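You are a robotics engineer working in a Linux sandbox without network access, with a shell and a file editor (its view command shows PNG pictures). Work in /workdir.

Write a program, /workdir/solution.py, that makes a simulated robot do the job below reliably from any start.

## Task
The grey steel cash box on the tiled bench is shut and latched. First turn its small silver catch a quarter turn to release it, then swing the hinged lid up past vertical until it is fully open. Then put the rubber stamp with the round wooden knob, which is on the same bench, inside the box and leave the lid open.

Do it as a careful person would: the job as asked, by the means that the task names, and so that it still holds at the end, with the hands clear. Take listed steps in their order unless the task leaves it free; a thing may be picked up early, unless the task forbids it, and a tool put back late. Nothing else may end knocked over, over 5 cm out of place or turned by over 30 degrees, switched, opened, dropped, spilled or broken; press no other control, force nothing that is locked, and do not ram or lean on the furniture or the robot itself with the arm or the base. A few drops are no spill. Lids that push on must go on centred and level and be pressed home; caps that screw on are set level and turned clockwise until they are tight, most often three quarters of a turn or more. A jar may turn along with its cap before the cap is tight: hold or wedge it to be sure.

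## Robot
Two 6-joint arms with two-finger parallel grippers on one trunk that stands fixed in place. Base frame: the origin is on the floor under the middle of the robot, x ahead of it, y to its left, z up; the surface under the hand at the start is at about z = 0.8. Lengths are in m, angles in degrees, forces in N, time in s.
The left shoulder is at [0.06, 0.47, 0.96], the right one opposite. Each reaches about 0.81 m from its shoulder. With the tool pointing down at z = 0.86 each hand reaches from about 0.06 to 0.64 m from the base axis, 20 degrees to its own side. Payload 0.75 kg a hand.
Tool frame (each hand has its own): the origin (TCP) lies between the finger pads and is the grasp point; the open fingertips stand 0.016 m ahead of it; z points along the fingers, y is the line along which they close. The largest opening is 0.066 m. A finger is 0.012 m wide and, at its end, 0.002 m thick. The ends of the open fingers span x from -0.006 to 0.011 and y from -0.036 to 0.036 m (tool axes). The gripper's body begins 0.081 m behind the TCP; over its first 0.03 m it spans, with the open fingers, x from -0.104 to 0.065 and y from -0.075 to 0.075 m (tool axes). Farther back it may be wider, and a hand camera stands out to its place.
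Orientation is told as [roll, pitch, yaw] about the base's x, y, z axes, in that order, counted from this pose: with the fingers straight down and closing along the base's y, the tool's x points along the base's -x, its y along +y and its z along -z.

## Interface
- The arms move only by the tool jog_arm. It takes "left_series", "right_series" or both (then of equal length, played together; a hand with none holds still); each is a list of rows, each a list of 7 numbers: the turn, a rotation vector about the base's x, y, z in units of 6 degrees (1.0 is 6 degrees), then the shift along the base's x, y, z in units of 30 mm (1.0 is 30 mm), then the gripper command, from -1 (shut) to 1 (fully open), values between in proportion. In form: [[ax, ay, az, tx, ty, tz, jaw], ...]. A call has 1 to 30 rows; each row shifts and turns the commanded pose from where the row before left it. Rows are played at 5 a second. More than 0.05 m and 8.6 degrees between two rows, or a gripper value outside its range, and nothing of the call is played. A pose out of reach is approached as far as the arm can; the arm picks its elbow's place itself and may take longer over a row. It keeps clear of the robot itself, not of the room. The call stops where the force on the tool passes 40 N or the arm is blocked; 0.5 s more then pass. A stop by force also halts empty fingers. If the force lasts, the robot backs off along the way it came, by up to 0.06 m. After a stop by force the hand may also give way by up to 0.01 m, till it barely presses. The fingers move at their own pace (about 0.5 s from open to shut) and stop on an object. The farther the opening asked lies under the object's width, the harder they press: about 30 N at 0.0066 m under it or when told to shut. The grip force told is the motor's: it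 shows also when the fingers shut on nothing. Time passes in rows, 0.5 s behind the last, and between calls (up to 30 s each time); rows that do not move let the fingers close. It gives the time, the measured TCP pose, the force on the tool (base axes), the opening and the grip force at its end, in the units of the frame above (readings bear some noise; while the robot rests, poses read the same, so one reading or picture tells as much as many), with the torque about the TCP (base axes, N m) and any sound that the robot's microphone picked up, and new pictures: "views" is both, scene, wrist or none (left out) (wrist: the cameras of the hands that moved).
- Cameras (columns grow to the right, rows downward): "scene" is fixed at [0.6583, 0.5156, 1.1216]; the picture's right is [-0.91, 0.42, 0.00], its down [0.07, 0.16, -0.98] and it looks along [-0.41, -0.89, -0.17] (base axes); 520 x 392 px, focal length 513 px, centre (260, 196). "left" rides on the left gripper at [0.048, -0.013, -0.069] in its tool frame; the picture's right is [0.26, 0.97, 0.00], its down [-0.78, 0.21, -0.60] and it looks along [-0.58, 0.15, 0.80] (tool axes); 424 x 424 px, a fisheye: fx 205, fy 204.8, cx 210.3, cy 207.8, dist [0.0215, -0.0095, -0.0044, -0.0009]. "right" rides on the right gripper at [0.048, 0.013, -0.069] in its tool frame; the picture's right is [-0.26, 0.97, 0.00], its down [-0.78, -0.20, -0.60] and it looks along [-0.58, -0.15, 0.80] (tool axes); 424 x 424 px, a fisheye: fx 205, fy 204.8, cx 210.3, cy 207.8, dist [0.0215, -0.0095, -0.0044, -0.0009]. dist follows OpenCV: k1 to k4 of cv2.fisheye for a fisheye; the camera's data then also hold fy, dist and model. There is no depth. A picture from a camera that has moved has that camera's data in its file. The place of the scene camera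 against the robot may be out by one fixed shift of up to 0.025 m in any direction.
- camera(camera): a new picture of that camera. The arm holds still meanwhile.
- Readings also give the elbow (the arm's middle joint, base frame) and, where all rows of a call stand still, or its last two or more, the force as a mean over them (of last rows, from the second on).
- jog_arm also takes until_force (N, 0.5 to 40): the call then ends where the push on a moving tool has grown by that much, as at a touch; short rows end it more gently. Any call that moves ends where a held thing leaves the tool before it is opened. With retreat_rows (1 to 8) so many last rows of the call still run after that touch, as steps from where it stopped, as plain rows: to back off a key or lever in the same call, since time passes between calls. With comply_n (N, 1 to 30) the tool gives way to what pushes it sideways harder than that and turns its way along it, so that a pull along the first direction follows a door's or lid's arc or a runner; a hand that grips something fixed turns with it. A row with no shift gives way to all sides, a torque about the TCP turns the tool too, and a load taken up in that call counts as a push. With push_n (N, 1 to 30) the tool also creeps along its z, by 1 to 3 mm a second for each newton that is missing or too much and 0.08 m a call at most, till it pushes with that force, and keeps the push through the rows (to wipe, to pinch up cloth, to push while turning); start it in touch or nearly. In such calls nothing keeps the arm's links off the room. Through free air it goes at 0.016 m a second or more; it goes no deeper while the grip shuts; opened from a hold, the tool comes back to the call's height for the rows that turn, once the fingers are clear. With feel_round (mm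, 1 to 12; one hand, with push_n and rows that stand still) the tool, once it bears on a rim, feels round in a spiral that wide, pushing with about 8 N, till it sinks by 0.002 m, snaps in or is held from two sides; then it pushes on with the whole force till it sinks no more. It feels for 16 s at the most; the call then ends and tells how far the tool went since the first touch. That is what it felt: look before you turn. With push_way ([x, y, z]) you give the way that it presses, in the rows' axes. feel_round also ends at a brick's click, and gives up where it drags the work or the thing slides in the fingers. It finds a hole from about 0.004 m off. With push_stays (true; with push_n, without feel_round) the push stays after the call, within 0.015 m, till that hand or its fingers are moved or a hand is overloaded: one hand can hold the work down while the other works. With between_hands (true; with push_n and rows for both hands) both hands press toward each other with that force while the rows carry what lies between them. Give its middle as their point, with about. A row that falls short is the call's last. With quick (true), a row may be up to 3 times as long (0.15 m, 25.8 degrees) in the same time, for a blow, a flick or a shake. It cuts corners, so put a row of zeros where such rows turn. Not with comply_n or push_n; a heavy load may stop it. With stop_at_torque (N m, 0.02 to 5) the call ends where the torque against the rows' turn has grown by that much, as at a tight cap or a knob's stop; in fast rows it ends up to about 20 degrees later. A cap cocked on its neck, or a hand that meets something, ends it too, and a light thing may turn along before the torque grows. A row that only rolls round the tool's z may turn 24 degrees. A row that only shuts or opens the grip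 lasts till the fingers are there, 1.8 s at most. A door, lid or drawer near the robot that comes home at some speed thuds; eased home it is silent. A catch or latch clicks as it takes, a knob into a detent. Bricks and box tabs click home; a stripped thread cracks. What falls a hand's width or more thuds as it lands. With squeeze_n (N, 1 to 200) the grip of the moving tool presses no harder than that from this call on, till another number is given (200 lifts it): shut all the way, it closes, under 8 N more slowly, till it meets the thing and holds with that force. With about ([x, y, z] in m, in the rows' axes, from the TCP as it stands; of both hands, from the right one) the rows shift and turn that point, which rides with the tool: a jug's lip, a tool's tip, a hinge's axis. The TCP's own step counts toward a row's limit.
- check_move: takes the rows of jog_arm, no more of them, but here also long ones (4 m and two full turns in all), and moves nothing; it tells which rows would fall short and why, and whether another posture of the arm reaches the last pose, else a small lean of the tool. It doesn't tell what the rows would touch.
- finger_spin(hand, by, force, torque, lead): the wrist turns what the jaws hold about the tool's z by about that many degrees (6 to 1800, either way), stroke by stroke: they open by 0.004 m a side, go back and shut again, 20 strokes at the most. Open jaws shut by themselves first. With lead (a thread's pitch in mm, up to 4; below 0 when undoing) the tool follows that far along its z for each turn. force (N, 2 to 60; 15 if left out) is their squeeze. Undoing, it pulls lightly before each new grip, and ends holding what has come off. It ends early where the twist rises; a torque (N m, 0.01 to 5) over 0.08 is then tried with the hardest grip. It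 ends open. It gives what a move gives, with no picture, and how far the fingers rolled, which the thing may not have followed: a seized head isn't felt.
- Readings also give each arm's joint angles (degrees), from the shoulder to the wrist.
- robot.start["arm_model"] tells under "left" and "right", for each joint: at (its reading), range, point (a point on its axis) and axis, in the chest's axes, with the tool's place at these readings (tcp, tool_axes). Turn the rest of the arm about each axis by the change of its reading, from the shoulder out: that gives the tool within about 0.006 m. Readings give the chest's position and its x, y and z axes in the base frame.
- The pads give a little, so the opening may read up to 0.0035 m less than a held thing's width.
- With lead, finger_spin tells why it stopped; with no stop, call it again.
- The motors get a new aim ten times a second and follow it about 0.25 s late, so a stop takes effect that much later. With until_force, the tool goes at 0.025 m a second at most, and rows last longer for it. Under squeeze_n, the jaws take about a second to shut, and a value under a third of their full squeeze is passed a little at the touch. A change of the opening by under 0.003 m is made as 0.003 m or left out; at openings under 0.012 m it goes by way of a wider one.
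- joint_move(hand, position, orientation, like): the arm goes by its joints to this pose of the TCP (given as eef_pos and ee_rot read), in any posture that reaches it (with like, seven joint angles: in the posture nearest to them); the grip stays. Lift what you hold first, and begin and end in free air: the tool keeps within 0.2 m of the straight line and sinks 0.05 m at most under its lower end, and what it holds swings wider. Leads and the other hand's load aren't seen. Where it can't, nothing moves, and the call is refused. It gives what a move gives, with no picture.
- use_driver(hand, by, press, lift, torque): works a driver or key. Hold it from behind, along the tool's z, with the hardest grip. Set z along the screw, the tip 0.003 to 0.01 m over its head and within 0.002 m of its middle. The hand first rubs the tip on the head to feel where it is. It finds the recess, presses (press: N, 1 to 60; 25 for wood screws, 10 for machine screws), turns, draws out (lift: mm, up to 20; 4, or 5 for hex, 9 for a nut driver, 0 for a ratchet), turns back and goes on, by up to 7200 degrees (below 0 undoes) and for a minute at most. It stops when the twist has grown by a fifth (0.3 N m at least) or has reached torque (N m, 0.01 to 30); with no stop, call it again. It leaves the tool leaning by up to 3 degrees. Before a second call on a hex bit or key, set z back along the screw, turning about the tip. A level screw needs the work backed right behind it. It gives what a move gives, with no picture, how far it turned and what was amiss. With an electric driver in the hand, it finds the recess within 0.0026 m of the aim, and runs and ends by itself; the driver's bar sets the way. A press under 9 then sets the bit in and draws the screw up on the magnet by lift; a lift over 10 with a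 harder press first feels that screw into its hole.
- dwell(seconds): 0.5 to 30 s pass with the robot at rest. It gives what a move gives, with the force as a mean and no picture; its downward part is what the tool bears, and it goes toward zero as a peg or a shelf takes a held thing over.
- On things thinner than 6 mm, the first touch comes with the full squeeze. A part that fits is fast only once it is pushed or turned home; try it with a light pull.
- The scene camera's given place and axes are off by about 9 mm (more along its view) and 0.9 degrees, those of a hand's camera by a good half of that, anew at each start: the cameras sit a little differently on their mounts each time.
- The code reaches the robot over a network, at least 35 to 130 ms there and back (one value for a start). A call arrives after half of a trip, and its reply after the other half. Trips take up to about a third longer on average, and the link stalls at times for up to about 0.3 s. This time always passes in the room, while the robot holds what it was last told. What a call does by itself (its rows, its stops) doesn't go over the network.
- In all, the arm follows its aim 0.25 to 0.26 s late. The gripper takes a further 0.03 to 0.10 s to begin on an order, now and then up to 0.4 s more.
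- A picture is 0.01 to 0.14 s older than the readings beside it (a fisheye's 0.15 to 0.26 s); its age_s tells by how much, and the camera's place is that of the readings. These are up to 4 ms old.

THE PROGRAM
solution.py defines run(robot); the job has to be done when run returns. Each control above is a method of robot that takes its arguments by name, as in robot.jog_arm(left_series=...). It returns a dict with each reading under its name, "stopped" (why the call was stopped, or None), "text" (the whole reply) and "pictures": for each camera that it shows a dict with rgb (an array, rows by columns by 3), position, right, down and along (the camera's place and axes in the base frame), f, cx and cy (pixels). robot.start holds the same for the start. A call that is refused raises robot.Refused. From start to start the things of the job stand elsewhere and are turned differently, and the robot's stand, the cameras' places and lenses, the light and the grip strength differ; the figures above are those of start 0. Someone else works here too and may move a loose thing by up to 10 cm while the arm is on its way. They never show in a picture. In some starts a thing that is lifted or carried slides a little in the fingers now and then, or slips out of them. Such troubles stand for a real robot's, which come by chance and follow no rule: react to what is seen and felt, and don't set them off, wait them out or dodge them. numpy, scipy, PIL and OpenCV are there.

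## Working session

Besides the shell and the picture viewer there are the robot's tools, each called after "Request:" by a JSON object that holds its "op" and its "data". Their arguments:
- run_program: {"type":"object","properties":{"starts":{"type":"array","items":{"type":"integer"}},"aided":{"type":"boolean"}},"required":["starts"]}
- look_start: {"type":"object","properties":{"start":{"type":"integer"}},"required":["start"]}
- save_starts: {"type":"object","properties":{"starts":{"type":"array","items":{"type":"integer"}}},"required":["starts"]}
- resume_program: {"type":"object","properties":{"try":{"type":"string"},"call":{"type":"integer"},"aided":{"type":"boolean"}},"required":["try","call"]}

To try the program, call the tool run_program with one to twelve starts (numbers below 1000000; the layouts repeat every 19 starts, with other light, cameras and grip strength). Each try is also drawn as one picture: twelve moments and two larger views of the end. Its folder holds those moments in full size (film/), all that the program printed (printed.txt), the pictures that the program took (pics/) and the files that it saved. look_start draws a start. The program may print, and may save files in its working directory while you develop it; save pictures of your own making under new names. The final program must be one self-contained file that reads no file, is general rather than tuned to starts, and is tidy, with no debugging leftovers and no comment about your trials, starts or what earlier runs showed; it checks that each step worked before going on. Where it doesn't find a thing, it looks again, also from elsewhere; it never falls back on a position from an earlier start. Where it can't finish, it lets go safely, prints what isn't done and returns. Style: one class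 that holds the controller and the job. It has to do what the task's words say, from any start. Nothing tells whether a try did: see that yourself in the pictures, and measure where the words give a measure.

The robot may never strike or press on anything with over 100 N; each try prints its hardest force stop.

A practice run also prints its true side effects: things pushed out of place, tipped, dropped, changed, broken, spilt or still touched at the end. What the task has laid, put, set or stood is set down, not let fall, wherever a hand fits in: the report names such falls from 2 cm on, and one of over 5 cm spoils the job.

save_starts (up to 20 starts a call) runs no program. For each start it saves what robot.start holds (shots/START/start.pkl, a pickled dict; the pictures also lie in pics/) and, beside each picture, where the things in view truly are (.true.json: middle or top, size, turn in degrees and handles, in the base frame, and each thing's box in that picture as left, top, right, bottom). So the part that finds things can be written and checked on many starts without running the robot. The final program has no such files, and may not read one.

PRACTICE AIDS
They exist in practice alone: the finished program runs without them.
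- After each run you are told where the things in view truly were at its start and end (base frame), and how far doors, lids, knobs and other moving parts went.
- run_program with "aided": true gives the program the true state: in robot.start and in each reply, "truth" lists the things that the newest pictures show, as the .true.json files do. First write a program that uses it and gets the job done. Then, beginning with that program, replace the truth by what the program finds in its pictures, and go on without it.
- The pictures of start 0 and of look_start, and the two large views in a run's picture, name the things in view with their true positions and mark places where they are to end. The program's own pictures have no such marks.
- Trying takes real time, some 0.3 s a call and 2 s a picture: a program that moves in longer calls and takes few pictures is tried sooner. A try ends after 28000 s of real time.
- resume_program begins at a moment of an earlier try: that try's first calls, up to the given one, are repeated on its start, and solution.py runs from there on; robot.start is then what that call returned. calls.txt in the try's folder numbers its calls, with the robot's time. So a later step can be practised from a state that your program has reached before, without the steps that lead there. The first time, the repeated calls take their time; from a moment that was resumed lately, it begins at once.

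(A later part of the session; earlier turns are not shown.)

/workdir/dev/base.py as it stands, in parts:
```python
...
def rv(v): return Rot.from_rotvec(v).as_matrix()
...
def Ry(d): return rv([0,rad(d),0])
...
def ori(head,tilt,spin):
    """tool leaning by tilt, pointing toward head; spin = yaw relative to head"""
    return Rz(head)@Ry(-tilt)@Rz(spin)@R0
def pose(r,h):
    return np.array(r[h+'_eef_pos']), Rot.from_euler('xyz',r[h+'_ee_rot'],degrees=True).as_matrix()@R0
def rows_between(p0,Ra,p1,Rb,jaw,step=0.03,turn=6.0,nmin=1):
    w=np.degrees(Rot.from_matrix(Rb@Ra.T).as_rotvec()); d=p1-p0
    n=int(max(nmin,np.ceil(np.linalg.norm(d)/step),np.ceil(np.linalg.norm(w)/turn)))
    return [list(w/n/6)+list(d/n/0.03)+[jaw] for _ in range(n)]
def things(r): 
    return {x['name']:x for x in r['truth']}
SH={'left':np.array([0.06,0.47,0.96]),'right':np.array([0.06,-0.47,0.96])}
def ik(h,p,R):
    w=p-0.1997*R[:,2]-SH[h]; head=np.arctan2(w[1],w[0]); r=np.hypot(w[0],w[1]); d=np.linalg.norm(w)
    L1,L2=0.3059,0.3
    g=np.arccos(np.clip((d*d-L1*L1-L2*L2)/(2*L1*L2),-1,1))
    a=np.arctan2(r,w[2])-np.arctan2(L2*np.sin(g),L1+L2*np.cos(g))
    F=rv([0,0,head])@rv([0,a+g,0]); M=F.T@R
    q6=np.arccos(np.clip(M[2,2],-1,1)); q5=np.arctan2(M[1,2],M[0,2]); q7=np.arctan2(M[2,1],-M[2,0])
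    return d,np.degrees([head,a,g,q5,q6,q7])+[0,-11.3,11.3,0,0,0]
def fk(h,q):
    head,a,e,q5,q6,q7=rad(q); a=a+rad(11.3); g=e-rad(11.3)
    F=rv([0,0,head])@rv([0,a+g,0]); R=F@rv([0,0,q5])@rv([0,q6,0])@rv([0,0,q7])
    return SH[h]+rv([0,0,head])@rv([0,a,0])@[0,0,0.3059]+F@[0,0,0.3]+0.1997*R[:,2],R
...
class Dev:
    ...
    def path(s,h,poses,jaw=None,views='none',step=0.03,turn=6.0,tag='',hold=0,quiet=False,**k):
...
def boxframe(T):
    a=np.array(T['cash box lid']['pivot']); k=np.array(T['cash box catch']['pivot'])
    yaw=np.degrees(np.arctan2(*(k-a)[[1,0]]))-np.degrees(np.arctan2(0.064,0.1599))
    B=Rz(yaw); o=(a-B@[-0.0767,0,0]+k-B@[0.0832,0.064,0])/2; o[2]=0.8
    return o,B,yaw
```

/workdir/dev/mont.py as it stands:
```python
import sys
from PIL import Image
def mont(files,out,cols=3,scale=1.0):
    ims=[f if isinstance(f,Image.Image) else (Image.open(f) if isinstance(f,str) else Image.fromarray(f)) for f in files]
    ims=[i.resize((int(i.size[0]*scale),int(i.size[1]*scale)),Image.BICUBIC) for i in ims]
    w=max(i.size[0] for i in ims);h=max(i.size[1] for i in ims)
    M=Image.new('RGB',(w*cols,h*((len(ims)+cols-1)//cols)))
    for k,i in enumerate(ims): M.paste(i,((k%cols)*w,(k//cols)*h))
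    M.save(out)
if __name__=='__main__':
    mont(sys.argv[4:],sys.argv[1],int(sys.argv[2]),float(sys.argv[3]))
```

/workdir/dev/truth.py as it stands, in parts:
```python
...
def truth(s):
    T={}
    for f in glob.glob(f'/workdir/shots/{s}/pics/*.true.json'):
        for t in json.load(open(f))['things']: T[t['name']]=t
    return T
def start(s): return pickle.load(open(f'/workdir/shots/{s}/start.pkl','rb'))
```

Request:
{"op": "resume_program", "data": {"try": "007_start10", "call": 14, "aided": true}}

```text
start 10: the program ran to its end; ended at 36 s after 11 calls; force stops 0; side effects: cash box catch is still touched; picture: runs/009_start10/film.png
truly, at the start (base frame, m): cash box catch middle [0.383, 0.099, 0.873], turned to -0.0 degrees (shut 0.0, open 90.0); cash box lid middle [0.459, 0.037, 0.865], turned to -0.0 degrees (shut 0.0, open 100.0); rubber stamp middle [0.344, -0.166, 0.839], turned 144.0 degrees; cash box middle [0.458, 0.04, 0.834], turned 100.0 degrees; ink pad middle [0.41, 0.35, 0.808], turned -90.0 degrees
truly, at the end (base frame, m): cash box catch middle [0.393, 0.099, 0.873], turned to 87.6 degrees (shut 0.0, open 90.0); cash box lid middle [0.461, 0.028, 0.865], turned to -0.0 degrees (shut 0.0, open 100.0); rubber stamp middle [0.344, -0.166, 0.839], turned 144.0 degrees; cash box middle [0.461, 0.032, 0.834], turned 99.0 degrees; ink pad middle [0.41, 0.35, 0.808], turned -90.0 degrees
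truly, parts that move: cash box catch turns from 0 (shut) to 90 (open) degrees: -0 at the start, -0 to 87.6 on the way, 87.6 at the end; cash box lid turns from 0 (shut) to 100 (open) degrees: -0 at the start, -0 to -0 on the way, -0 at the end
turn 0 [0.3862, 0.0993, 0.8916] -80.4 19.6 0.02 0.0037 32.7 -0.0 [0.46, 0.036, 0.834] 98.0 []
turn 0 [0.3863, 0.0988, 0.8912] -73.9 17.6 -0.48 0.0048 32.9 0.5 [0.46, 0.035, 0.834] 98.0 []
turn 1 [0.3869, 0.0977, 0.8898] -65.0 13.4 -0.61 0.007 33.0 0.6 [0.46, 0.035, 0.834] 98.0 []
turn 2 [0.389, 0.0981, 0.888] -53.8 22.1 -0.03 0.0041 33.1 25.3 [0.46, 0.035, 0.834] 99.0 []
turn 3 [0.3902, 0.0991, 0.888] -44.8 13.5 -0.11 0.0041 33.2 34.3 [0.46, 0.035, 0.834] 99.0 []
turn 4 [0.3909, 0.0999, 0.8878] -35.8 18.7 -0.09 0.0039 33.0 43.2 [0.46, 0.035, 0.834] 99.0 []
turn 5 [0.3917, 0.1015, 0.8879] -26.6 17.8 -0.08 0.0039 32.9 52.5 [0.46, 0.035, 0.834] 99.0 []
turn 6 [0.3924, 0.1022, 0.888] -17.8 23.3 -0.06 0.0037 33.3 61.2 [0.46, 0.035, 0.834] 99.0 []
turn 7 [0.3933, 0.1019, 0.8877] -9.1 25.2 -0.11 0.0037 33.3 69.8 [0.46, 0.034, 0.834] 99.0 []
turn 8 [0.3933, 0.1027, 0.8879] 0.1 17.8 -0.18 0.0037 33.1 78.9 [0.46, 0.033, 0.834] 99.0 []
turn 9 [0.3933, 0.1025, 0.8879] 9.0 17.7 -0.09 0.0037 32.8 87.6 [0.461, 0.032, 0.834] 99.0 []
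```

```bash
cd /workdir; cat runs/009_start10/calls.txt | tail -4; cat > dev/dev3.py <<'E'
W=np.array([0.15,1.3,0.45,0.25,0.35,0.3])
OUT=open('out.txt','w')
def say(*a): print(*a,file=OUT,flush=True)
def wrap(a): return (a+180)%360-180
def extra(r): return [l for l in r['text'].split('\n') if not l.startswith(('left_','right_','time_s','chest','left joints','right joints'))] or ''
class D3:
    def __init__(s,robot):
        s.robot=robot; s.r=robot.start; s.log=[s.r]; s.lag={h:np.zeros(6) for h in SH}; s.jaw={h:s.r[h+'_finger_gap']/0.033-1 if s.r[h+'_grip_force']<3 else -1 for h in SH}
        s.jaw={h:float(np.clip(j,-1,1)) for h,j in s.jaw.items()}
    def q(s,h): return ik(h,*pose(s.r,h))[1]
    def rep(s,h,tag,p=None,R=None):
        r=s.r; pm,Rm=pose(r,h); T=things(r) if 'truth' in r else {}; r['tag']=tag; r['hand']=h; s.log.append(r)
        e=('err',((pm-p)*1000).round(1),np.degrees(Rot.from_matrix(Rm@R.T).as_rotvec()).round(1),'qe',wrap(s.q(h)-ik(h,p,R)[1]).round(2)) if p is not None else (pm,r[h+'_ee_rot'])
        b=T.get('cash box',{})
        say(r['time_s'],tag,*e,r['stopped'] or '','F',r[h+'_contact_force'],r[h+'_ft_torque'],'gap',r[h+'_finger_gap'],r[h+'_grip_force'],[T[n]['now'] for n in('cash box catch','cash box lid') if n in T],b.get('centre'),b.get('yaw'),b.get('tilt'),extra(r))
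    def raw(s,h,rows,tag='',views='none',**k):
        s.r=s.robot.jog_arm(**{h+'_series':[list(map(float,x))+[s.jaw[h]] for x in rows]},views=views,**k); s.rep(h,tag); return s.r
    def follow(s,h,poses,tag='',jaw=None,step=0.02,turn=6,hold=0,views='none',gain=1.0,**k):
        if jaw is not None: s.jaw[h]=jaw
        q0=s.q(h); prev=q0; lag=s.lag[h]; c=fk(h,q0+lag); rows=[]
        for p,R in poses:
            q=ik(h,np.array(p),R)[1]; d=wrap(q-prev); mv=abs(d)>0.06
            lag=np.where(mv,lag+gain*(np.sign(d)*W-lag),lag); prev=np.where(mv,q,prev); n=fk(h,prev+lag); rows+=rows_between(*c,*n,s.jaw[h],step,turn); c=n
        rows+=[[0]*6+[s.jaw[h]]]*hold
        while rows:
            part,rows=rows[:30],rows[30:]
            s.r=s.robot.jog_arm(**{h+'_series':part},views='none' if rows else views,**k)
            if s.r['stopped']: break
        q1=s.q(h); left=wrap(prev+lag-q1); moved=wrap(q1-q0)
        s.lag[h]=np.where((abs(moved)>0.1)&(moved*lag>0),np.sign(lag)*W,np.clip(left,-W,W))
        s.rep(h,tag,p,R); return s.r
    def line(s,h,p,R,**k):
        p0,Ra=pose(s.r,h); w=Rot.from_matrix(R@Ra.T).as_rotvec(); n=int(max(1,np.ceil(np.linalg.norm(p-p0)/0.03),np.ceil(np.linalg.norm(w)/0.1)))
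        return s.follow(h,[(p0+(p-p0)*t,rv(w*t)@Ra) for t in np.arange(1,n+1)/n],**k)
    def settle(s,h,p,R,tol=0.0012,n=5,tag='',**k):
        for i in range(n):
            s.line(h,p,R,tag=tag+str(i),hold=1,gain=0.75 if i else 1,**k)
            if np.linalg.norm(pose(s.r,h)[0]-p)<tol: break
    def look(s,h,both=False): return s.raw(h,[[0]*6],'look',views='both' if both else 'wrist')
    def save(s): pickle.dump(s.log,open('log.pkl','wb'))
E
cat > dev/e7.py <<'E'
def run(robot):
    D=D3(robot); h='left'
    D.raw(h,[[0,0,0.5,0,0,0]]*2,'more',views='wrist',push_n=8)
    D.jaw[h]=-0.5; D.raw(h,[[0]*6]*3,'open',views='wrist')
    p,R=pose(D.r,h); D.line(h,p+[0,0,0.06],R,tag='up',views='wrist')
    o,B,yaw=boxframe(things(D.r))
    hinge=np.array([-0.0767,0,0.063])
    R=ori(yaw-180,0,0)
    def lp(th,k=0.3):
        g=o+B@(hinge+Ry(-th)@[0.0865+0.0767,0,0.002]); Rt=B@Ry(-k*th)@B.T@R
        return g-0.009*Rt[:,2]-0.002*Rt[:,0],Rt
    p,R=lp(0)
    D.settle(h,p+[0,0,0.04],R,tag='over',jaw=1); D.look(h,True)
    D.settle(h,p,R,tag='down'); D.look(h,True)
    D.jaw[h]=-1; D.raw(h,[[0]*6]*6,'close',views='wrist',squeeze_n=200)
    for th in (2,4,7,10,15,20,30,40,50,60,70,80,90,95,100):
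        D.line(h,*lp(th,0.0),tag=f'lid{th}',views='wrist',step=0.01)
        T=things(D.r)
        if th>=15 and T['cash box lid']['now']<3: break
    D.look(h,True)
    D.jaw[h]=1; D.raw(h,[[0]*6]*4,'open',views='wrist')
    p,R=pose(D.r,h); D.line(h,p+[0,0,0.04],R,tag='up',views='both')
    D.save()
E
cat dev/base.py dev/dev3.py dev/e7.py > solution.py
```

```text
22 32.2 s jog_arm
23 33.4 s jog_arm
24 34.6 s jog_arm
25 35.9 s jog_arm
```

Request:
{"op": "resume_program", "data": {"try": "009_start10", "call": 25, "aided": true}}

```text
start 10: the program ran to its end; ended at 66 s after 22 calls; force stops 1, the hardest at 40 N; side effects: none; picture: runs/010_start10/film.png
truly, at the start (base frame, m): cash box catch middle [0.383, 0.099, 0.873], turned to -0.0 degrees (shut 0.0, open 90.0); cash box lid middle [0.459, 0.037, 0.865], turned to -0.0 degrees (shut 0.0, open 100.0); rubber stamp middle [0.344, -0.166, 0.839], turned 144.0 degrees; cash box middle [0.458, 0.04, 0.834], turned 100.0 degrees; ink pad middle [0.41, 0.35, 0.808], turned -90.0 degrees
truly, at the end (base frame, m): cash box catch middle [0.419, 0.112, 0.873], turned to 76.0 degrees (shut 0.0, open 90.0); cash box lid middle [0.48, 0.037, 0.865], turned to -0.0 degrees (shut 0.0, open 100.0); rubber stamp middle [0.344, -0.166, 0.839], turned 144.0 degrees; cash box middle [0.48, 0.04, 0.834], turned 94.0 degrees; ink pad middle [0.41, 0.35, 0.808], turned -90.0 degrees; scale needle middle [0.84, 0.17, 0.894], turned to -0.0 degrees (shut -60.0, open 410.0)
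truly, parts that move: cash box catch turns from 0 (shut) to 90 (open) degrees: -0 at the start, -0 to 90 on the way, 76 at the end; cash box lid turns from 0 (shut) to 100 (open) degrees: -0 at the start, -0 to -0 on the way, -0 at the end; scale needle turns from -60 (shut) to 410 (open) degrees: -0 at the start, -0 to -0 on the way, -0 at the end
```

```bash
cd /workdir; cat runs/010_start10/out.txt; ls runs/010_start10/pics | grep png; cd runs/010_start10/pics; python ../../../dev/mont.py /workdir/pics/a.png 4 1 $(ls *.png | head -16)
```

```text
36.9 more [0.3929 0.1024 0.8879] [0.7, -4.0, 13.4]  F [-9.4, 18.2, 15.6] [-0.45, -0.02, -0.57] gap 0.0037 33.6 [90.0, -0.0] [0.461, 0.031, 0.834] 100.0 0 
38.5 open [0.391  0.1013 0.8835] [1.0, -3.7, 15.1]  F [-4.1, 8.4, 14.6] [0.01, 0.14, -0.06] gap 0.016 0.0 [90.0, -0.0] [0.462, 0.03, 0.834] 100.0 0 
40.4 up err [ -6.5  -2.  -20.2] [ 1.2  2.1 -0.2] qe [-0.4   1.93  0.66 -0.83 -0.33 -0.04]  F [-1.6, 1.9, -8.0] [-0.31, -0.3, -0.04] gap 0.0168 0.1 [90.0, -0.0] [0.462, 0.03, 0.834] 100.0 0 
44.8 over0 err [-2.2 -0.9 -4.1] [ 0.1  2.8 -0. ] qe [ 0.44  1.75 -2.31 -1.79  2.68  0.65]  F [-18.7, 15.9, -3.7] [-0.22, -0.39, 0.0] gap 0.0658 0.1 [90.0, -0.0] [0.462, 0.03, 0.834] 100.0 0 
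45.8 over1 err [ 1.6 -0.6 -2.7] [ 0.3  0.2 -0. ] qe [ 0.06  0.8  -0.92  0.02  0.47  0.08]  F [21.6, -17.7, 2.1] [0.22, 0.44, -0.01] gap 0.0658 0.2 [90.0, -0.0] [0.462, 0.03, 0.834] 100.0 0 
46.8 over2 err [ 0.5 -0.4 -0.1] [ 0.1 -0.3  0.3] qe [-0.09  0.    0.01  0.24 -0.19 -0.4 ]  F [20.3, -17.8, 1.2] [0.21, 0.43, 0.04] gap 0.0658 0.0 [90.0, -0.0] [0.462, 0.03, 0.834] 100.0 0 
47.6 look [0.448 0.107 0.914] [0.4, 0.1, -79.6]  F [19.2, -18.2, 1.0] [0.21, 0.41, 0.04] gap 0.0658 0.1 [90.0, -0.0] [0.462, 0.03, 0.834] 100.0 0 
49.3 down0 err [-0.5 -2.5 15.2] [-1.9 -0.8 -0.4] qe [ 0.07 -2.05  0.75 -0.84 -0.59  0.69]  F [11.1, -11.3, 24.0] [0.49, 0.94, -0.11] gap 0.0658 0.4 [81.4, -0.0] [0.462, 0.03, 0.834] 100.0 0 
50.3 down1 err [-0.  -3.9 15.1] [-1.1 -0.8 -0. ] qe [-0.22 -1.28 -0.62 -0.24  0.59 -0.15]  F [-16.7, 14.9, 22.7] [-0.38, 0.56, -0.12] gap 0.066 0.9 [78.1, -0.0] [0.462, 0.03, 0.834] 100.0 0 
51.5 down2 err [-0.2 -5.  15.3] [-1.3 -0.9 -0.4] qe [-0.3  -1.33 -0.58 -0.29  0.37  0.18] stopped in row 2 (left hand): the force on the tool passed its limit at 40 N (the readings are from after the stop); the commanded pose is now the measured one F [1.5, -2.4, 3.3] [-0.04, 0.17, -0.04] gap 0.066 0.2 [76.4, -0.0] [0.462, 0.03, 0.834] 100.0 0 ['stops so far: 1, the hardest at 40 N', 'stopped in row 2 (left hand): the force on the tool passed its limit at 40 N (the readings are from after the stop); the commanded pose is now the measured one']
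52.6 down3 err [-0.1 -4.6 15.3] [-1.4 -0.8  0.2] qe [-0.19 -1.35 -0.55 -0.5   0.39 -0.26]  F [2.5, -4.4, 12.1] [-0.1, 0.44, -0.03] gap 0.066 0.5 [76.4, -0.0] [0.462, 0.03, 0.834] 100.0 0 ['stops so far: 1, the hardest at 40 N']
53.6 down4 err [ 0.1 -4.6 15.1] [-1.4 -0.9  0.1] qe [-0.2  -1.35 -0.5  -0.42  0.29 -0.19]  F [3.2, -6.8, 23.5] [0.2, 1.11, 0.07] gap 0.066 1.3 [76.3, -0.0] [0.462, 0.03, 0.834] 100.0 0 ['stops so far: 1, the hardest at 40 N']
54.4 look [0.4478 0.103  0.8891] [0.6, -1.5, -79.8]  F [2.5, -7.2, 24.1] [0.23, 1.1, 0.04] gap 0.066 0.9 [76.3, -0.0] [0.462, 0.03, 0.834] 100.0 0 ['stops so far: 1, the hardest at 40 N']
56.7 close [0.4422 0.1008 0.8832] [0.1, -0.7, -80.6]  F [-9.4, 2.3, 16.3] [0.04, 0.06, 0.02] gap 0.0 26.2 [76.0, -0.0] [0.473, 0.029, 0.834] 97.0 0 ['stops so far: 1, the hardest at 40 N']
57.5 lid2 err [-1.8 -4.   3.6] [-0.7 -0.2 -0.5] qe [-0.32 -0.35 -0.07 -0.35 -0.2   0.28]  F [-17.6, 6.2, 12.7] [-0.16, -0.02, -0.01] gap 0.0 25.5 [76.0, -0.0] [0.476, 0.031, 0.834] 96.0 0 ['stops so far: 1, the hardest at 40 N']
58.4 lid4 err [-1.7 -3.8 -2.1] [-0.3  0.1  0.1] qe [-0.3   0.32 -0.18 -0.35 -0.27 -0.3 ]  F [-12.9, 0.0, 11.9] [-0.37, -0.03, -0.06] gap 0.0 26.1 [76.0, -0.0] [0.476, 0.031, 0.834] 96.0 0 ['stops so far: 1, the hardest at 40 N']
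59.8 lid7 err [ 9.6 17.7 -9.6] [2.  0.1 1.3] qe [ 1.57  0.53  0.94  1.47 -0.04 -0.01]  F [19.8, -18.1, -0.6] [0.26, 0.33, 0.05] gap 0.0 25.3 [76.0, -0.0] [0.48, 0.04, 0.834] 94.0 0 ['stops so far: 1, the hardest at 40 N']
61.2 lid10 err [-0.1 -1.  -3.3] [0.  0.3 0.1] qe [-0.02  0.51 -0.29 -0.18  0.03 -0.07]  F [-2.1, 4.0, -8.2] [-0.22, -0.42, -0.05] gap 0.0 25.4 [76.0, -0.0] [0.48, 0.04, 0.834] 94.0 0 ['stops so far: 1, the hardest at 40 N']
62.2 lid15 err [ 0.1 -0.  -0.4] [0.4 0.3 0.1] qe [-0.02  0.44 -0.71  0.08  0.72 -0.11]  F [-0.8, 2.5, -9.5] [-0.38, -0.22, -0.02] gap 0.0 25.3 [76.0, -0.0] [0.48, 0.04, 0.834] 94.0 0 ['stops so far: 1, the hardest at 40 N']
63.1 look [0.4491 0.1016 0.9171] [-0.1, 0.3, -79.8]  F [-1.8, 2.0, -7.9] [-0.43, -0.25, -0.03] gap 0.0 26.1 [76.0, -0.0] [0.48, 0.04, 0.834] 94.0 0 ['stops so far: 1, the hardest at 40 N']
64.9 open [0.4493 0.1012 0.9181] [-0.1, 0.2, -79.8]  F [8.2, -7.4, -3.9] [0.2, 0.18, -0.01] gap 0.0656 0.0 [76.0, -0.0] [0.48, 0.04, 0.834] 94.0 0 ['stops so far: 1, the hardest at 40 N']
66.3 up err [ 0.1 -0.1 -3. ] [ 0.  -0.1 -0. ] qe [-0.03 -0.03  0.62  0.08 -0.65 -0.03]  F [-0.2, 1.6, -8.4] [-0.26, -0.32, -0.02] gap 0.0656 0.2 [76.0, -0.0] [0.48, 0.04, 0.834] 94.0 0 ['stops so far: 1, the hardest at 40 N']
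033_left.png
034_left.png
035_left.png
037_left.png
042_left.png
042_scene.png
049_left.png
049_scene.png
050_left.png
051_left.png
052_left.png
053_left.png
055_left.png
056_left.png
057_left.png
057_scene.png
058_left.png
059_left.png
059_scene.png
```

View /workdir/pics/a.png

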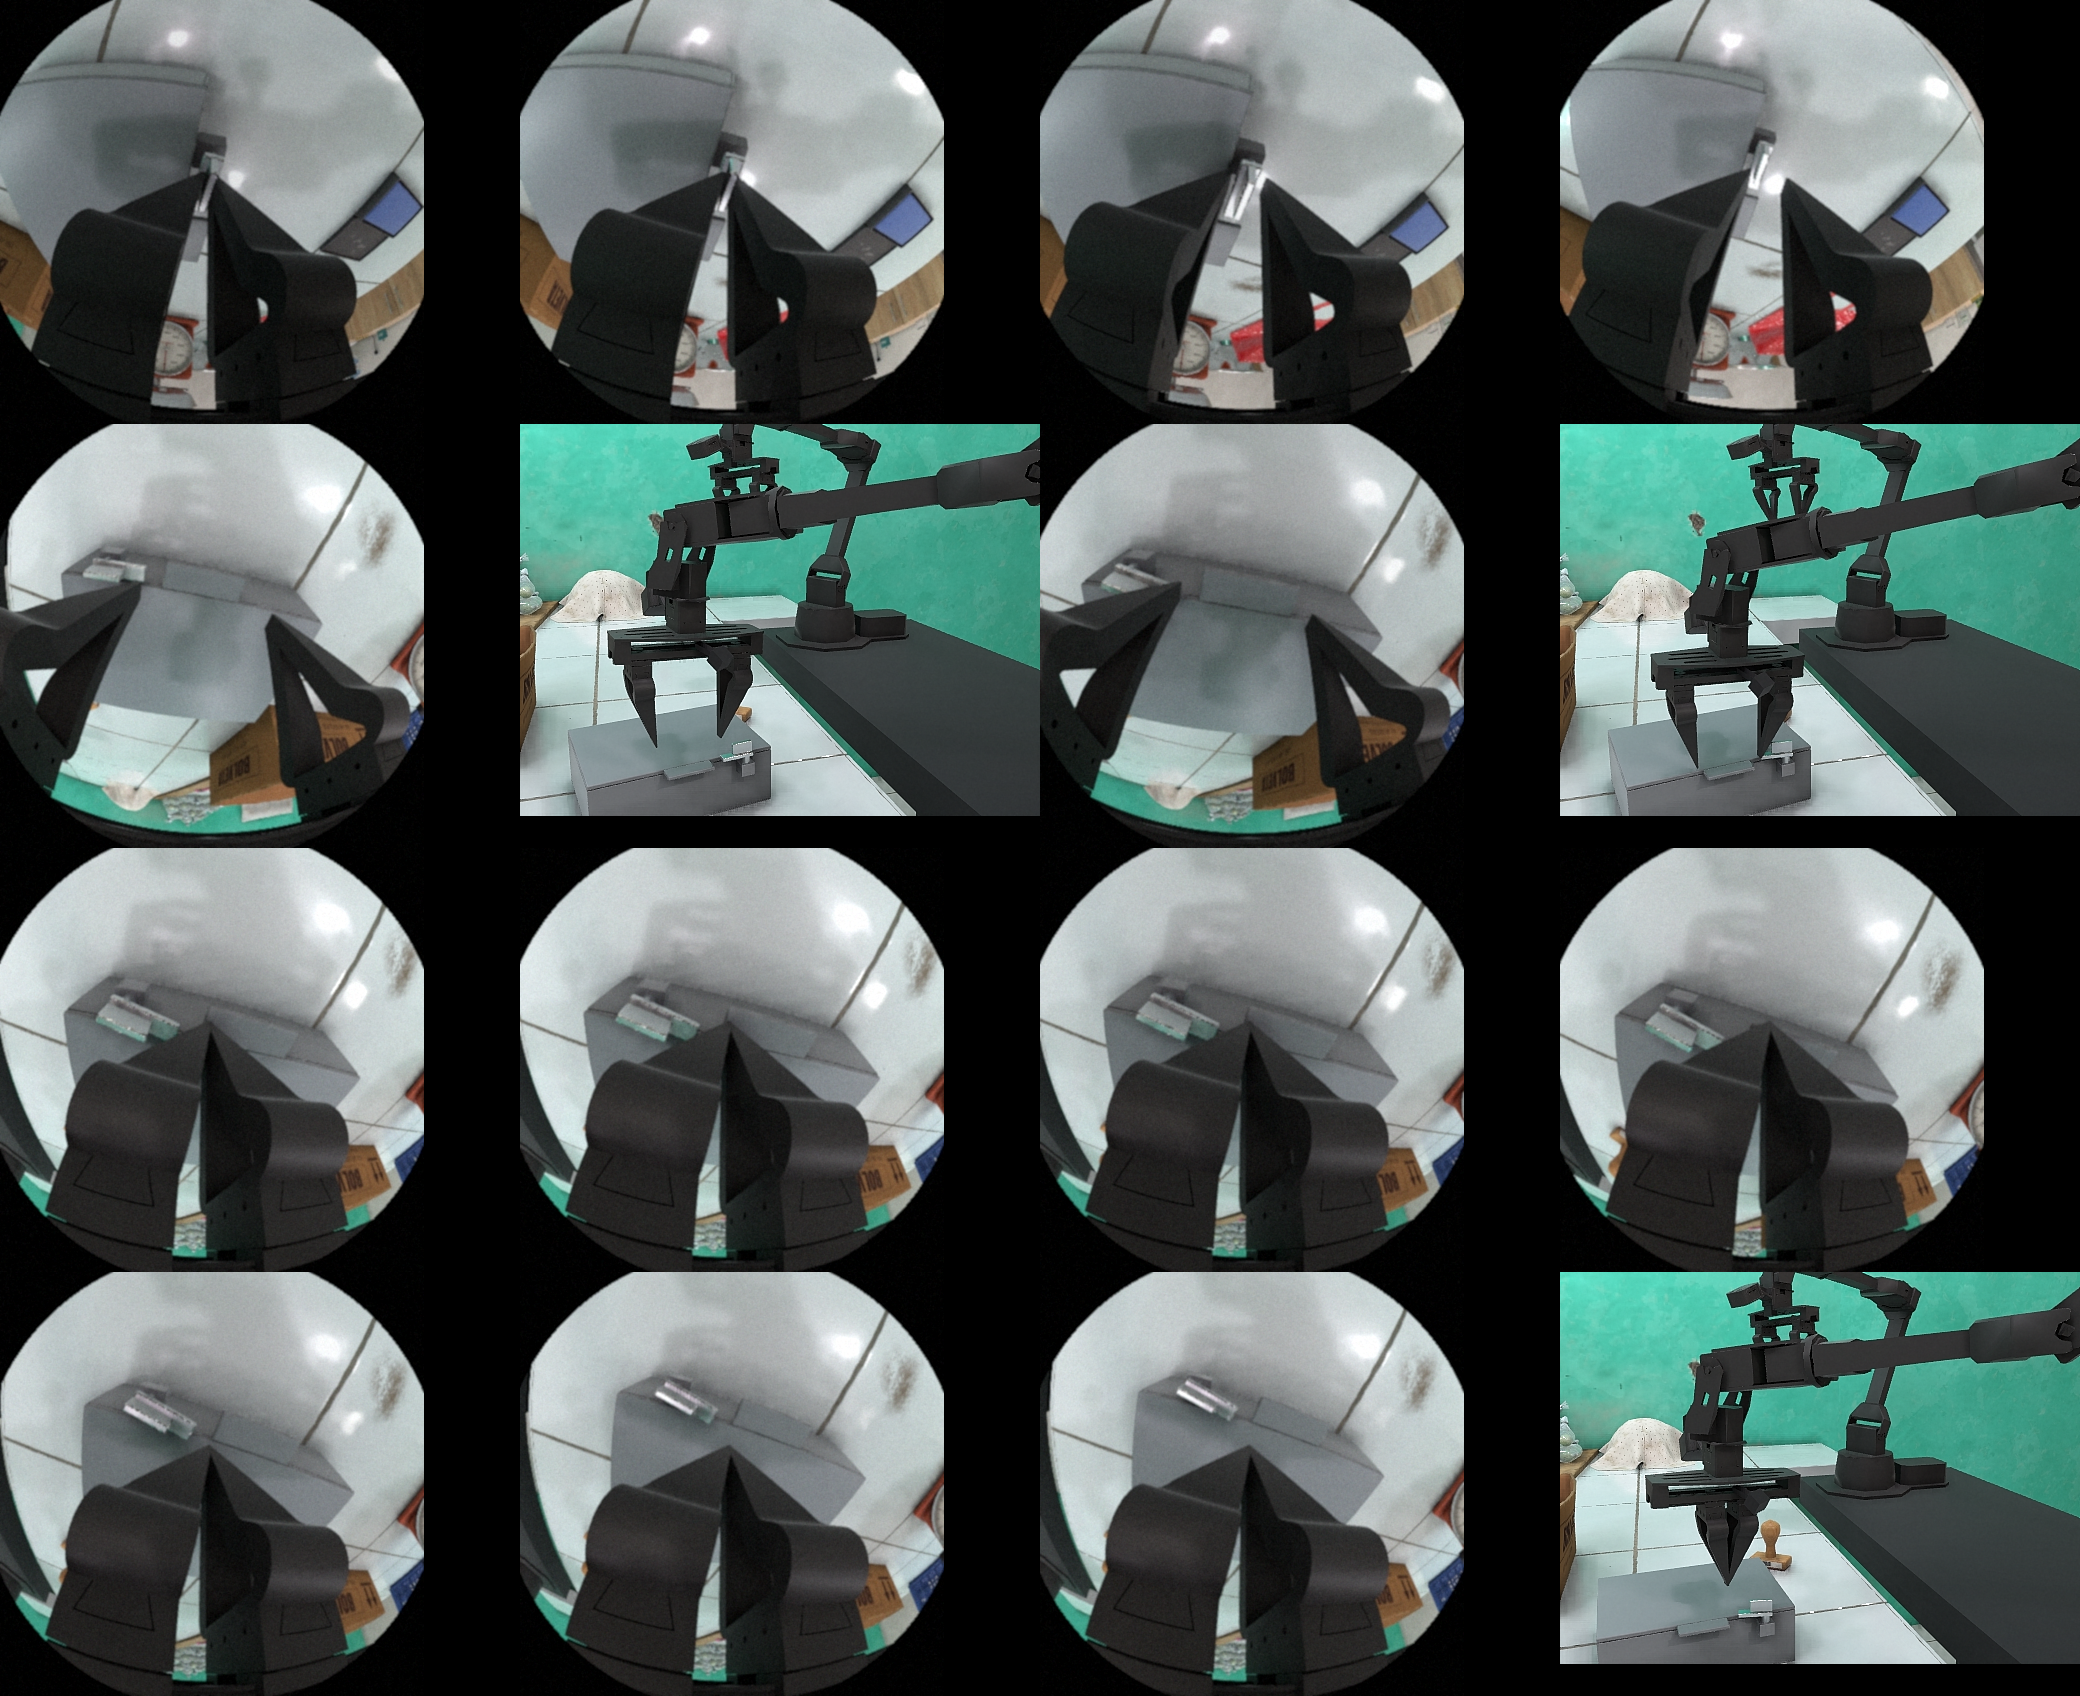

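```bash
cd /workdir; sed -i 's/\[0.0865+0.0767,0,0.002\]/[0.0865+0.0767,-0.006,0.002]/; s/tag=.over.,jaw=1/tag="over",jaw=0.8/; s/^        if th>=15.*/        if th>=15 and T.get("cash box lid",{"now":9})["now"]<3: break/' dev/e7.py; cat dev/base.py dev/dev3.py dev/e7.py > solution.py
```

```text
(no output)
```

Request:
{"op": "resume_program", "data": {"try": "009_start10", "call": 25, "aided": true}}

```text
start 10: the program ran to its end; ended at 80 s after 32 calls; force stops 0; side effects: cash box was pushed out of place; picture: runs/011_start10/film.png
truly, at the start (base frame, m): cash box catch middle [0.383, 0.099, 0.873], turned to -0.0 degrees (shut 0.0, open 90.0); cash box lid middle [0.459, 0.037, 0.865], turned to -0.0 degrees (shut 0.0, open 100.0); rubber stamp middle [0.344, -0.166, 0.839], turned 144.0 degrees; cash box middle [0.458, 0.04, 0.834], turned 100.0 degrees; ink pad middle [0.41, 0.35, 0.808], turned -90.0 degrees
truly, at the end (base frame, m): cash box catch middle [0.337, 0.054, 0.873], turned to 90.0 degrees (shut 0.0, open 90.0); cash box lid middle [0.41, -0.013, 0.865], turned to -0.0 degrees (shut 0.0, open 100.0); rubber stamp middle [0.344, -0.166, 0.839], turned 144.0 degrees; cash box middle [0.409, -0.009, 0.834], turned 103.0 degrees
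truly, parts that move: cash box catch turns from 0 (shut) to 90 (open) degrees: -0 at the start, -0 to 90 on the way, 90 at the end; cash box lid turns from 0 (shut) to 100 (open) degrees: -0 at the start, -0 to 51.9 on the way, -0 at the end; scale needle turns from -60 (shut) to 410 (open) degrees: -0 at the start, -0 to -0 on the way, -0 at the end
```

```bash
cd /workdir; cut -c1-230 runs/011_start10/out.txt
```

```text
36.9 more [0.3929 0.1024 0.8879] [0.7, -4.0, 13.4]  F [-9.4, 18.2, 15.6] [-0.45, -0.02, -0.57] gap 0.0037 33.6 [90.0, -0.0] [0.461, 0.031, 0.834] 100.0 0 
38.5 open [0.391  0.1013 0.8835] [1.0, -3.7, 15.1]  F [-4.1, 8.4, 14.6] [0.01, 0.14, -0.06] gap 0.016 0.0 [90.0, -0.0] [0.462, 0.03, 0.834] 100.0 0 
40.4 up err [ -6.4  -1.9 -20.5] [1.5 2.2 0.1] qe [-0.43  2.16  0.35 -0.71  0.05 -0.39]  F [-1.4, 1.4, -8.3] [-0.26, -0.38, -0.04] gap 0.0168 0.1 [90.0, -0.0] [0.462, 0.03, 0.834] 100.0 0 
44.8 over0 err [-1.9 -0.5 -4.4] [ 0.1  3.3 -0.2] qe [ 0.6   2.15 -2.98 -2.09  3.36  1.01]  F [-19.4, 16.2, -3.8] [-0.23, -0.37, 0.01] gap 0.0598 0.1 [90.0, -0.0] [0.462, 0.03, 0.834] 100.0 0 
45.8 over1 err [ 1.3 -0.9 -3.1] [ 0.2 -0.2  0.1] qe [-0.08  0.53 -0.35  0.28 -0.14 -0.2 ]  F [21.9, -17.8, 2.0] [0.2, 0.42, 0.01] gap 0.0598 0.2 [90.0, -0.0] [0.462, 0.03, 0.834] 100.0 0 
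46.8 over2 err [-0.  -0.5  0.2] [-0.1 -0.   0.1] qe [-0.02 -0.   -0.03 -0.06 -0.04 -0.09]  F [18.7, -17.2, -0.8] [-0.17, -0.32, 0.06] gap 0.0598 0.0 [90.0, -0.0] [0.462, 0.03, 0.834] 100.0 0 
47.7 look [0.4533 0.1086 0.914 ] [-0.1, 0.0, -79.8]  F [17.8, -17.5, 0.0] [-0.09, -0.26, -0.01] gap 0.0598 0.0 [90.0, -0.0] [0.462, 0.03, 0.834] 100.0 0 
49.5 down0 err [-1.7  2.  -3.4] [-0.1  0.1 -0.3] qe [ 0.09 -0.42  1.45 -0.15 -1.04  0.45]  F [2.6, -5.0, 6.7] [0.26, 0.38, 0.04] gap 0.0597 0.1 [90.0, -0.0] [0.462, 0.03, 0.834] 100.0 0 
50.5 down1 err [-0.9  0.5 -1.4] [0.4 0.6 0.2] qe [ 0.01  0.41 -0.47 -0.1   0.76 -0.15]  F [-19.1, 16.9, -1.4] [-0.31, -0.29, 0.0] gap 0.0598 0.8 [90.0, -0.0] [0.462, 0.03, 0.834] 100.0 0 
51.5 down2 err [-0.1 -0.5 -1.8] [ 0.2 -0.1 -0.3] qe [-0.12  0.23 -0.08  0.21 -0.06  0.15]  F [13.3, -13.4, -1.1] [0.22, 0.4, 0.07] gap 0.06 1.0 [90.0, 0.0] [0.462, 0.03, 0.834] 100.0 0 
52.6 down3 err [-0.2  0.1 -1.2] [0.1 0.1 0.3] qe [ 0.    0.12  0.01 -0.02  0.01 -0.27]  F [18.5, -18.4, -2.6] [0.18, 0.1, -0.06] gap 0.0598 0.2 [90.0, -0.0] [0.462, 0.03, 0.834] 100.0 0 
53.7 down4 err [-0.6  1.6 -1. ] [0.2 0.3 0.2] qe [ 0.11  0.03  0.14 -0.06  0.25 -0.06]  F [3.0, -3.2, -5.4] [0.01, 0.04, 0.03] gap 0.0598 0.0 [90.0, -0.0] [0.462, 0.03, 0.834] 100.0 0 
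54.5 look [0.4531 0.11   0.8732] [-0.4, 0.2, -80.1]  F [12.2, -13.0, -2.5] [0.37, 0.3, -0.02] gap 0.0598 0.4 [90.0, -0.0] [0.462, 0.03, 0.834] 100.0 0 
56.6 close [0.4531 0.1097 0.8739] [-0.4, 0.1, -80.1]  F [3.5, -3.4, -0.2] [-0.24, 0.31, -0.1] gap 0.0495 33.4 [90.0, 0.1] [0.465, 0.03, 0.834] 99.0 0 
57.6 lid2 err [ 1.8 -0.9  1.1] [ 0.2 -0.4 -0.3] qe [-0.08  0.27 -0.71  0.39  0.27  0.16]  F [-6.6, 6.9, -8.6] [-0.35, 0.03, -0.14] gap 0.0496 33.1 [90.0, 2.6] [0.467, 0.028, 0.834] 98.0 0 
58.5 lid4 err [ 1.8 -0.8 -3.8] [ 0.1 -0.4 -0.2] qe [-0.06  0.44 -0.07  0.33 -0.62  0.09]  F [2.0, -1.6, -8.1] [-0.04, -0.64, -0.24] gap 0.0495 33.3 [90.0, 2.9] [0.467, 0.028, 0.834] 98.0 0 
59.5 lid7 err [ 0.  -0.5  0.2] [-0.2 -0.1  0.3] qe [-0.03 -0.11  0.15 -0.04 -0.26 -0.3 ]  F [2.7, -2.5, -9.5] [-0.07, -0.43, -0.19] gap 0.0496 32.9 [90.0, 7.3] [0.466, 0.028, 0.834] 99.0 0 
60.4 lid10 err [-0.5 -0.9  1.2] [-0.4  0.1  0.2] qe [ 0.04 -0.17  0.08 -0.41 -0.11 -0.07]  F [0.5, -0.9, -9.9] [-0.07, -0.4, -0.03] gap 0.0496 33.5 [90.0, 10.7] [0.466, 0.028, 0.834] 99.0 0 
61.5 lid15 err [-1.1 -0.2  0.3] [0.3 0.1 0.1] qe [-0.16  0.03 -0.12  0.18  0.33 -0.26]  F [-18.4, 16.9, -4.7] [-0.5, 0.03, -0.13] gap 0.0496 32.9 [90.0, 15.4] [0.466, 0.029, 0.834] 100.0 0 
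62.5 lid20 err [-0.2 -0.  -2.1] [ 0.2  0.4 -0. ] qe [ 0.04  0.48 -0.47 -0.14  0.47  0.07]  F [-22.5, 19.7, -6.2] [0.02, -0.51, -0.14] gap 0.0496 33.3 [90.0, 19.3] [0.467, 0.028, 0.834] 100.0 0 
63.9 lid30 err [ 0.6 -1.1 -1.6] [ 0.3  0.2 -0.4] qe [-0.04  0.87 -1.3   0.02  0.79  0.38]  F [-20.9, 21.1, -8.4] [-0.21, 0.01, -0.28] gap 0.0496 33.3 [90.0, 29.5] [0.468, 0.027, 0.834] 100.0 0 
65.2 lid40 err [ 0.9  0.9 -1.7] [ 0.  -0.2  0.3] qe [ 0.07 -0.76  1.83  0.17 -1.18 -0.15]  F [-6.6, 6.7, -2.5] [-0.26, 0.08, -0.16] gap 0.0496 33.2 [90.0, 39.4] [0.47, 0.028, 0.834] 102.0 0 
67.0 lid50 err [-13.6  17.1 -10.5] [ 0.1 -0.1  0.9] qe [ 0.16 -1.38  3.08  0.15 -1.67 -0.67]  F [3.1, -0.9, -9.3] [-0.21, -0.22, 0.0] gap 0.0496 32.5 [90.0, 44.7] [0.458, 0.034, 0.834] 104.0 0 
68.9 lid60 err [-29.5  32.8 -13.1] [-0.6 -0.5  0.2] qe [ 0.07 -1.68  2.22 -0.04 -1.35 -0.13]  F [5.0, -1.3, -7.9] [-0.3, -0.25, 0.1] gap 0.0496 33.0 [90.0, 51.9] [0.442, 0.042, 0.834] 104.0 0 
70.1 lid70 err [-34.7  58.9 -25.8] [-0.5 -0.6  0.3] qe [ 1.28 -3.98  7.37  0.11 -4.16  1.04]  F [-0.8, 5.3, 0.7] [0.0, 0.2, -0.03] gap 0.0495 32.9 [90.0, 51.4] [0.442, 0.042, 0.834] 104.0 0 ['left hand out of reach, approached as 
71.6 lid80 err [-57.   71.9 -36.2] [ 0.3 -0.3  0.5] qe [ 0.15 -3.28  6.2   0.38 -2.9  -0.19]  F [10.2, -7.3, 6.5] [0.19, 0.06, 0.02] gap 0.0496 33.0 [90.0, 49.6] [0.425, 0.024, 0.834] 104.0 0 
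73.2 lid90 err [-71.1  86.  -38. ] [-0.9 -0.8 -0.3] qe [-0.15 -1.7   1.82  0.04 -1.28  0.18]  F [-2.0, 8.7, 2.5] [0.03, 0.08, 0.03] gap 0.0496 32.9 [90.0, 49.9] [0.416, 0.01, 0.834] 103.0 0 
74.8 lid95 err [-76.7  95.3 -58.6] [0.3 0.3 0.2] qe [-0.1  -3.11  8.1  -0.04 -4.63 -0.29]  F [-9.0, 14.6, -5.8] [-0.2, -0.43, 0.15] gap 0.0495 33.4 [90.0, 39.6] [0.418, -0.014, 0.834] 104.0 0 
76.1 lid100 err [-84.3 104.8 -45.4] [-0.7 -0.  -0.3] qe [-0.1  -2.34  3.33 -0.44 -1.57  0.07]  F [-2.0, 3.2, -1.5] [-0.3, -0.18, 0.11] gap 0.0493 32.7 [90.0, 44.9] [0.409, -0.009, 0.834] 103.0 0 ['left hand out of reach, approache
76.9 look [0.4033 0.023  0.987 ] [-0.1, -0.7, -80.2]  F [-1.6, 3.7, -1.5] [-0.29, -0.12, 0.09] gap 0.0493 32.7 [90.0, 44.9] [0.409, -0.009, 0.834] 103.0 0 
78.6 open [0.403  0.0226 0.9875] [-0.1, -0.8, -80.4]  F [-2.2, 3.0, 0.0] [-0.22, -0.34, 0.09] gap 0.066 0.0 [90.0, -0.0] [0.409, -0.009, 0.834] 103.0 0 ['heard: thud']
80.0 up err [ -6.3   8.2 -13.2] [-0.3 -0.1 -0.3] qe [ 0.02 -0.17  1.69 -0.06 -1.83  0.31]  F [1.7, -1.3, -7.0] [-0.36, -0.32, 0.05] gap 0.066 0.1 [90.0, -0.0] [0.409, -0.009, 0.834] 103.0 0 ['left hand out of reach, approached as 
```

```bash
cd /workdir; cat dev/truth.py; python - <<'E'
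import sys; sys.path.insert(0,'dev')
from base import *; from truth import *
import json
for s in range(19):
    T=truth(s); d=start(s)
    try: o,B,yaw=boxframe(T)
    except Exception as e: o,yaw=T['cash box']['centre'],T['cash box']['yaw']
    st=T.get('rubber stamp',{})
    print(s,np.round(o,3)[:2],round(yaw%360),T['cash box']['size'],st.get('centre'),st.get('yaw'),st.get('size'),T.get('ink pad',{}).get('centre'),[k for k in T if k not in('cash box','cash box lid','cash box catch','rubber stamp','ink pad')],d['left_eef_pos'],d['right_eef_pos'],d['chest position'])
d=start(0); print(d.keys()); print(d['arm_model']['left'])
for h in SH: print(d[h+'_joint angles'],ik(h,*pose(d,h)))
E
```

```text
import json,glob,pickle,numpy as np
def truth(s):
    T={}
    for f in glob.glob(f'/workdir/shots/{s}/pics/*.true.json'):
        for t in json.load(open(f))['things']: T[t['name']]=t
    return T
def start(s): return pickle.load(open(f'/workdir/shots/{s}/start.pkl','rb'))
0 [0.48  0.006] 162 [0.169, 0.2, 0.067] [0.407, -0.314, 0.839] 43.0 [0.062, 0.032, 0.078] [0.46, 0.25, 0.808] [] [0.2782, 0.0814, 1.0525] [0.3022, -0.1852, 1.0829] [0.0, 0.0001, 0.9601]
1 [ 0.374 -0.058] 89 [0.169, 0.2, 0.067] [0.298, -0.258, 0.839] 90.0 [0.062, 0.032, 0.078] [0.41, 0.3, 0.808] [] [0.2789, 0.0801, 1.0528] [0.2728, -0.2262, 1.137] [-0.0001, -0.0, 0.96]
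2 [0.47  0.031] 218 [0.169, 0.2, 0.067] [0.419, -0.227, 0.839] -154.0 [0.062, 0.032, 0.078] [0.46, 0.3, 0.808] [] [0.3304, 0.129, 1.0533] [0.3144, -0.1636, 1.1078] [0.0, 0.0, 0.9602]
3 [0.528 0.068] 183 [0.169, 0.2, 0.067] [0.385, -0.108, 0.839] -39.0 [0.062, 0.032, 0.078] [0.41, 0.3, 0.808] [] [0.3156, 0.1608, 1.0538] [0.2757, -0.0893, 1.053] [-0.0001, -0.0001, 0.96]
4 [0.434 0.082] 258 [0.169, 0.2, 0.067] [0.405, -0.255, 0.839] -166.0 [0.062, 0.032, 0.078] [0.46, 0.35, 0.808] [] [0.3636, 0.2065, 1.0539] [0.2606, -0.1274, 1.1055] [0.0, 0.0001, 0.96]
5 [0.47  0.118] 266 [0.169, 0.2, 0.067] [0.414, -0.281, 0.839] -58.0 [0.062, 0.032, 0.078] [0.41, 0.3, 0.808] [] [0.3468, 0.2346, 1.0544] [0.2839, -0.0589, 1.0529] [0.0002, 0.0001, 0.9599]
6 [0.519 0.111] 173 [0.169, 0.2, 0.067] [0.463, -0.145, 0.839] -103.0 [0.062, 0.032, 0.078] [0.41, 0.35, 0.808] [] [0.2942, 0.1976, 1.0978] [0.2754, -0.092, 1.053] [0.0, 0.0002, 0.96]
7 [ 0.37  -0.076] 248 [0.169, 0.2, 0.067] [0.426, -0.316, 0.839] 135.0 [0.062, 0.032, 0.078] [0.41, 0.25, 0.808] [] [0.2892, 0.0215, 1.0519] [0.3028, -0.2891, 1.1419] [0.0001, 0.0001, 0.9599]
8 [0.341 0.021] 256 [0.169, 0.2, 0.067] [0.445, -0.375, 0.839] 70.0 [0.062, 0.032, 0.078] [0.41, 0.25, 0.808] [] [0.2825, 0.0634, 1.0531] [0.3617, -0.2103, 1.0541] [-0.0001, -0.0001, 0.96]
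9 [0.528 0.06 ] 177 [0.169, 0.2, 0.067] [0.384, -0.242, 0.839] -81.0 [0.062, 0.032, 0.078] [0.46, 0.25, 0.808] [] [0.3253, 0.1402, 1.0525] [0.3353, -0.112, 1.0526] [-0.0001, 0.0, 0.96]
10 [0.459 0.035] 100 [0.169, 0.2, 0.067] [0.344, -0.166, 0.839] 144.0 [0.062, 0.032, 0.078] [0.41, 0.35, 0.808] [] [0.3297, 0.1293, 1.0529] [0.3295, -0.1299, 1.0538] [-0.0001, -0.0, 0.9602]
11 [0.501 0.045] 219 [0.169, 0.2, 0.067] [0.475, -0.382, 0.839] -152.0 [0.062, 0.032, 0.078] [0.46, 0.25, 0.808] [] [0.3313, 0.1258, 1.0525] [0.2636, -0.1207, 1.0806] [0.0001, -0.0002, 0.96]
12 [ 0.399 -0.025] 173 [0.169, 0.2, 0.067] [0.408, -0.318, 0.839] 140.0 [0.062, 0.032, 0.078] [0.46, 0.3, 0.808] [] [0.2826, 0.0659, 1.0527] [0.3764, -0.2419, 1.0539] [-0.0, 0.0001, 0.96]
13 [0.416 0.018] 250 [0.169, 0.2, 0.067] [0.589, -0.242, 0.839] -1.0 [0.062, 0.032, 0.078] [0.46, 0.3, 0.808] [] [0.2813, 0.0712, 1.0786] [0.3067, -0.1778, 1.1251] [0.0001, -0.0001, 0.9599]
14 [0.456 0.066] 94 [0.169, 0.2, 0.067] [0.364, -0.126, 0.839] 25.0 [0.062, 0.032, 0.078] [0.41, 0.3, 0.808] [] [0.3598, 0.2146, 1.0537] [0.2765, -0.0875, 1.0536] [0.0, 0.0001, 0.9601]
15 [ 0.359 -0.074] 114 [0.169, 0.2, 0.067] [0.33, -0.235, 0.839] 5.0 [0.062, 0.032, 0.078] [0.41, 0.25, 0.808] [] [0.284, 0.0615, 1.0521] [0.3316, -0.2991, 1.1481] [-0.0001, -0.0001, 0.9599]
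16 [0.422 0.099] 220 [0.169, 0.2, 0.067] [0.48, -0.122, 0.839] 50.0 [0.062, 0.032, 0.078] [0.46, 0.3, 0.808] [] [0.2951, 0.1959, 1.134] [0.2797, -0.0789, 1.0531] [0.0001, -0.0001, 0.96]
17 [0.545 0.066] 155 [0.169, 0.2, 0.067] [0.494, -0.233, 0.839] -26.0 [0.062, 0.032, 0.078] [0.46, 0.35, 0.808] [] [0.3124, 0.1676, 1.0752] [0.3301, -0.1276, 1.0534] [-0.0001, 0.0002, 0.96]
18 [0.506 0.089] 190 [0.169, 0.2, 0.067] [0.312, -0.251, 0.839] -13.0 [0.062, 0.032, 0.078] [0.41, 0.3, 0.808] [] [0.3174, 0.1572, 1.0532] [0.27, -0.1067, 1.081] [-0.0002, 0.0, 0.9601]
dict_keys(['stopped', 'text', 'time_s', 'left_eef_pos', 'left_ee_rot', 'left_contact_force', 'left_ft_torque', 'left_finger_gap', 'left_grip_force', 'left_joint angles', 'left_elbow', 'right_eef_pos', 'right_ee_rot', 'right_contact_force', 'right_ft_torque', 'right_finger_gap', 'right_grip_force', 'right_joint angles', 'right_elbow', 'chest position', 'chest axes', 'pictures', 'arm_model'])
{'at': [60.65, 18.06, 0.0, 67.09, 0.09, 95.64, 60.52], 'range': [[-175.0, 175.0], [-104.0, 70.0], [0.0, 0.0], [2.0, 178.0], [-175.0, 175.0], [-105.0, 126.0], [-175.0, 175.0]], 'point': [[0.06, 0.47, -0.0481], [0.06, 0.47, 0.0], [0.06, 0.47, 0.0], [0.1333, 0.3396, 0.2667], [0.231, 0.1658, 0.2836], [0.2798, 0.079, 0.2921], [0.279, 0.0802, 0.1874]], 'axis': [[0.0, 0.0, -1.0], [0.8717, 0.4901, 0.0], [0.0, 0.0, 0.0], [0.8717, 0.4901, 0.0], [-0.4883, 0.8686, -0.0845], [0.8717, 0.49, -0.0016], [0.0082, -0.0113, 0.9999]], 'slides': [False, False, False, False, False, False, False], 'tcp': [0.2783, 0.0813, 0.0924], 'tool_axes': [[-1.0, 0.0016, 0.0074], [0.0017, 0.9999, 0.0113], [-0.0074, 0.0113, -0.9999]]}
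[60.7, 18.1, 0.0, 67.1, 0.1, 95.6, 60.5] (np.float64(0.535007549900517), array([-6.06617174e+01,  1.78991297e+01,  6.72909613e+01, -5.36960831e-02,
        9.55290295e+01, -6.05644612e+01]))
[49.6, 3.3, 0.0, 81.6, 0.0, 95.6, 49.5] (np.float64(0.4951175316171273), array([ 4.96377226e+01,  3.23485302e+00,  8.17007360e+01, -3.06065816e-02,
        9.55634800e+01,  4.96338408e+01]))
```

```bash
cd /workdir; python dev/mont.py pics/a.png 3 1 runs/011_start10/film/{06,07,08}*.png $(ls runs/011_start10/pics/*_left.png | sed -n '14p;16p') $(ls runs/011_start10/pics/*_scene.png | sed -n '3p')
```

```text
(no output)
```

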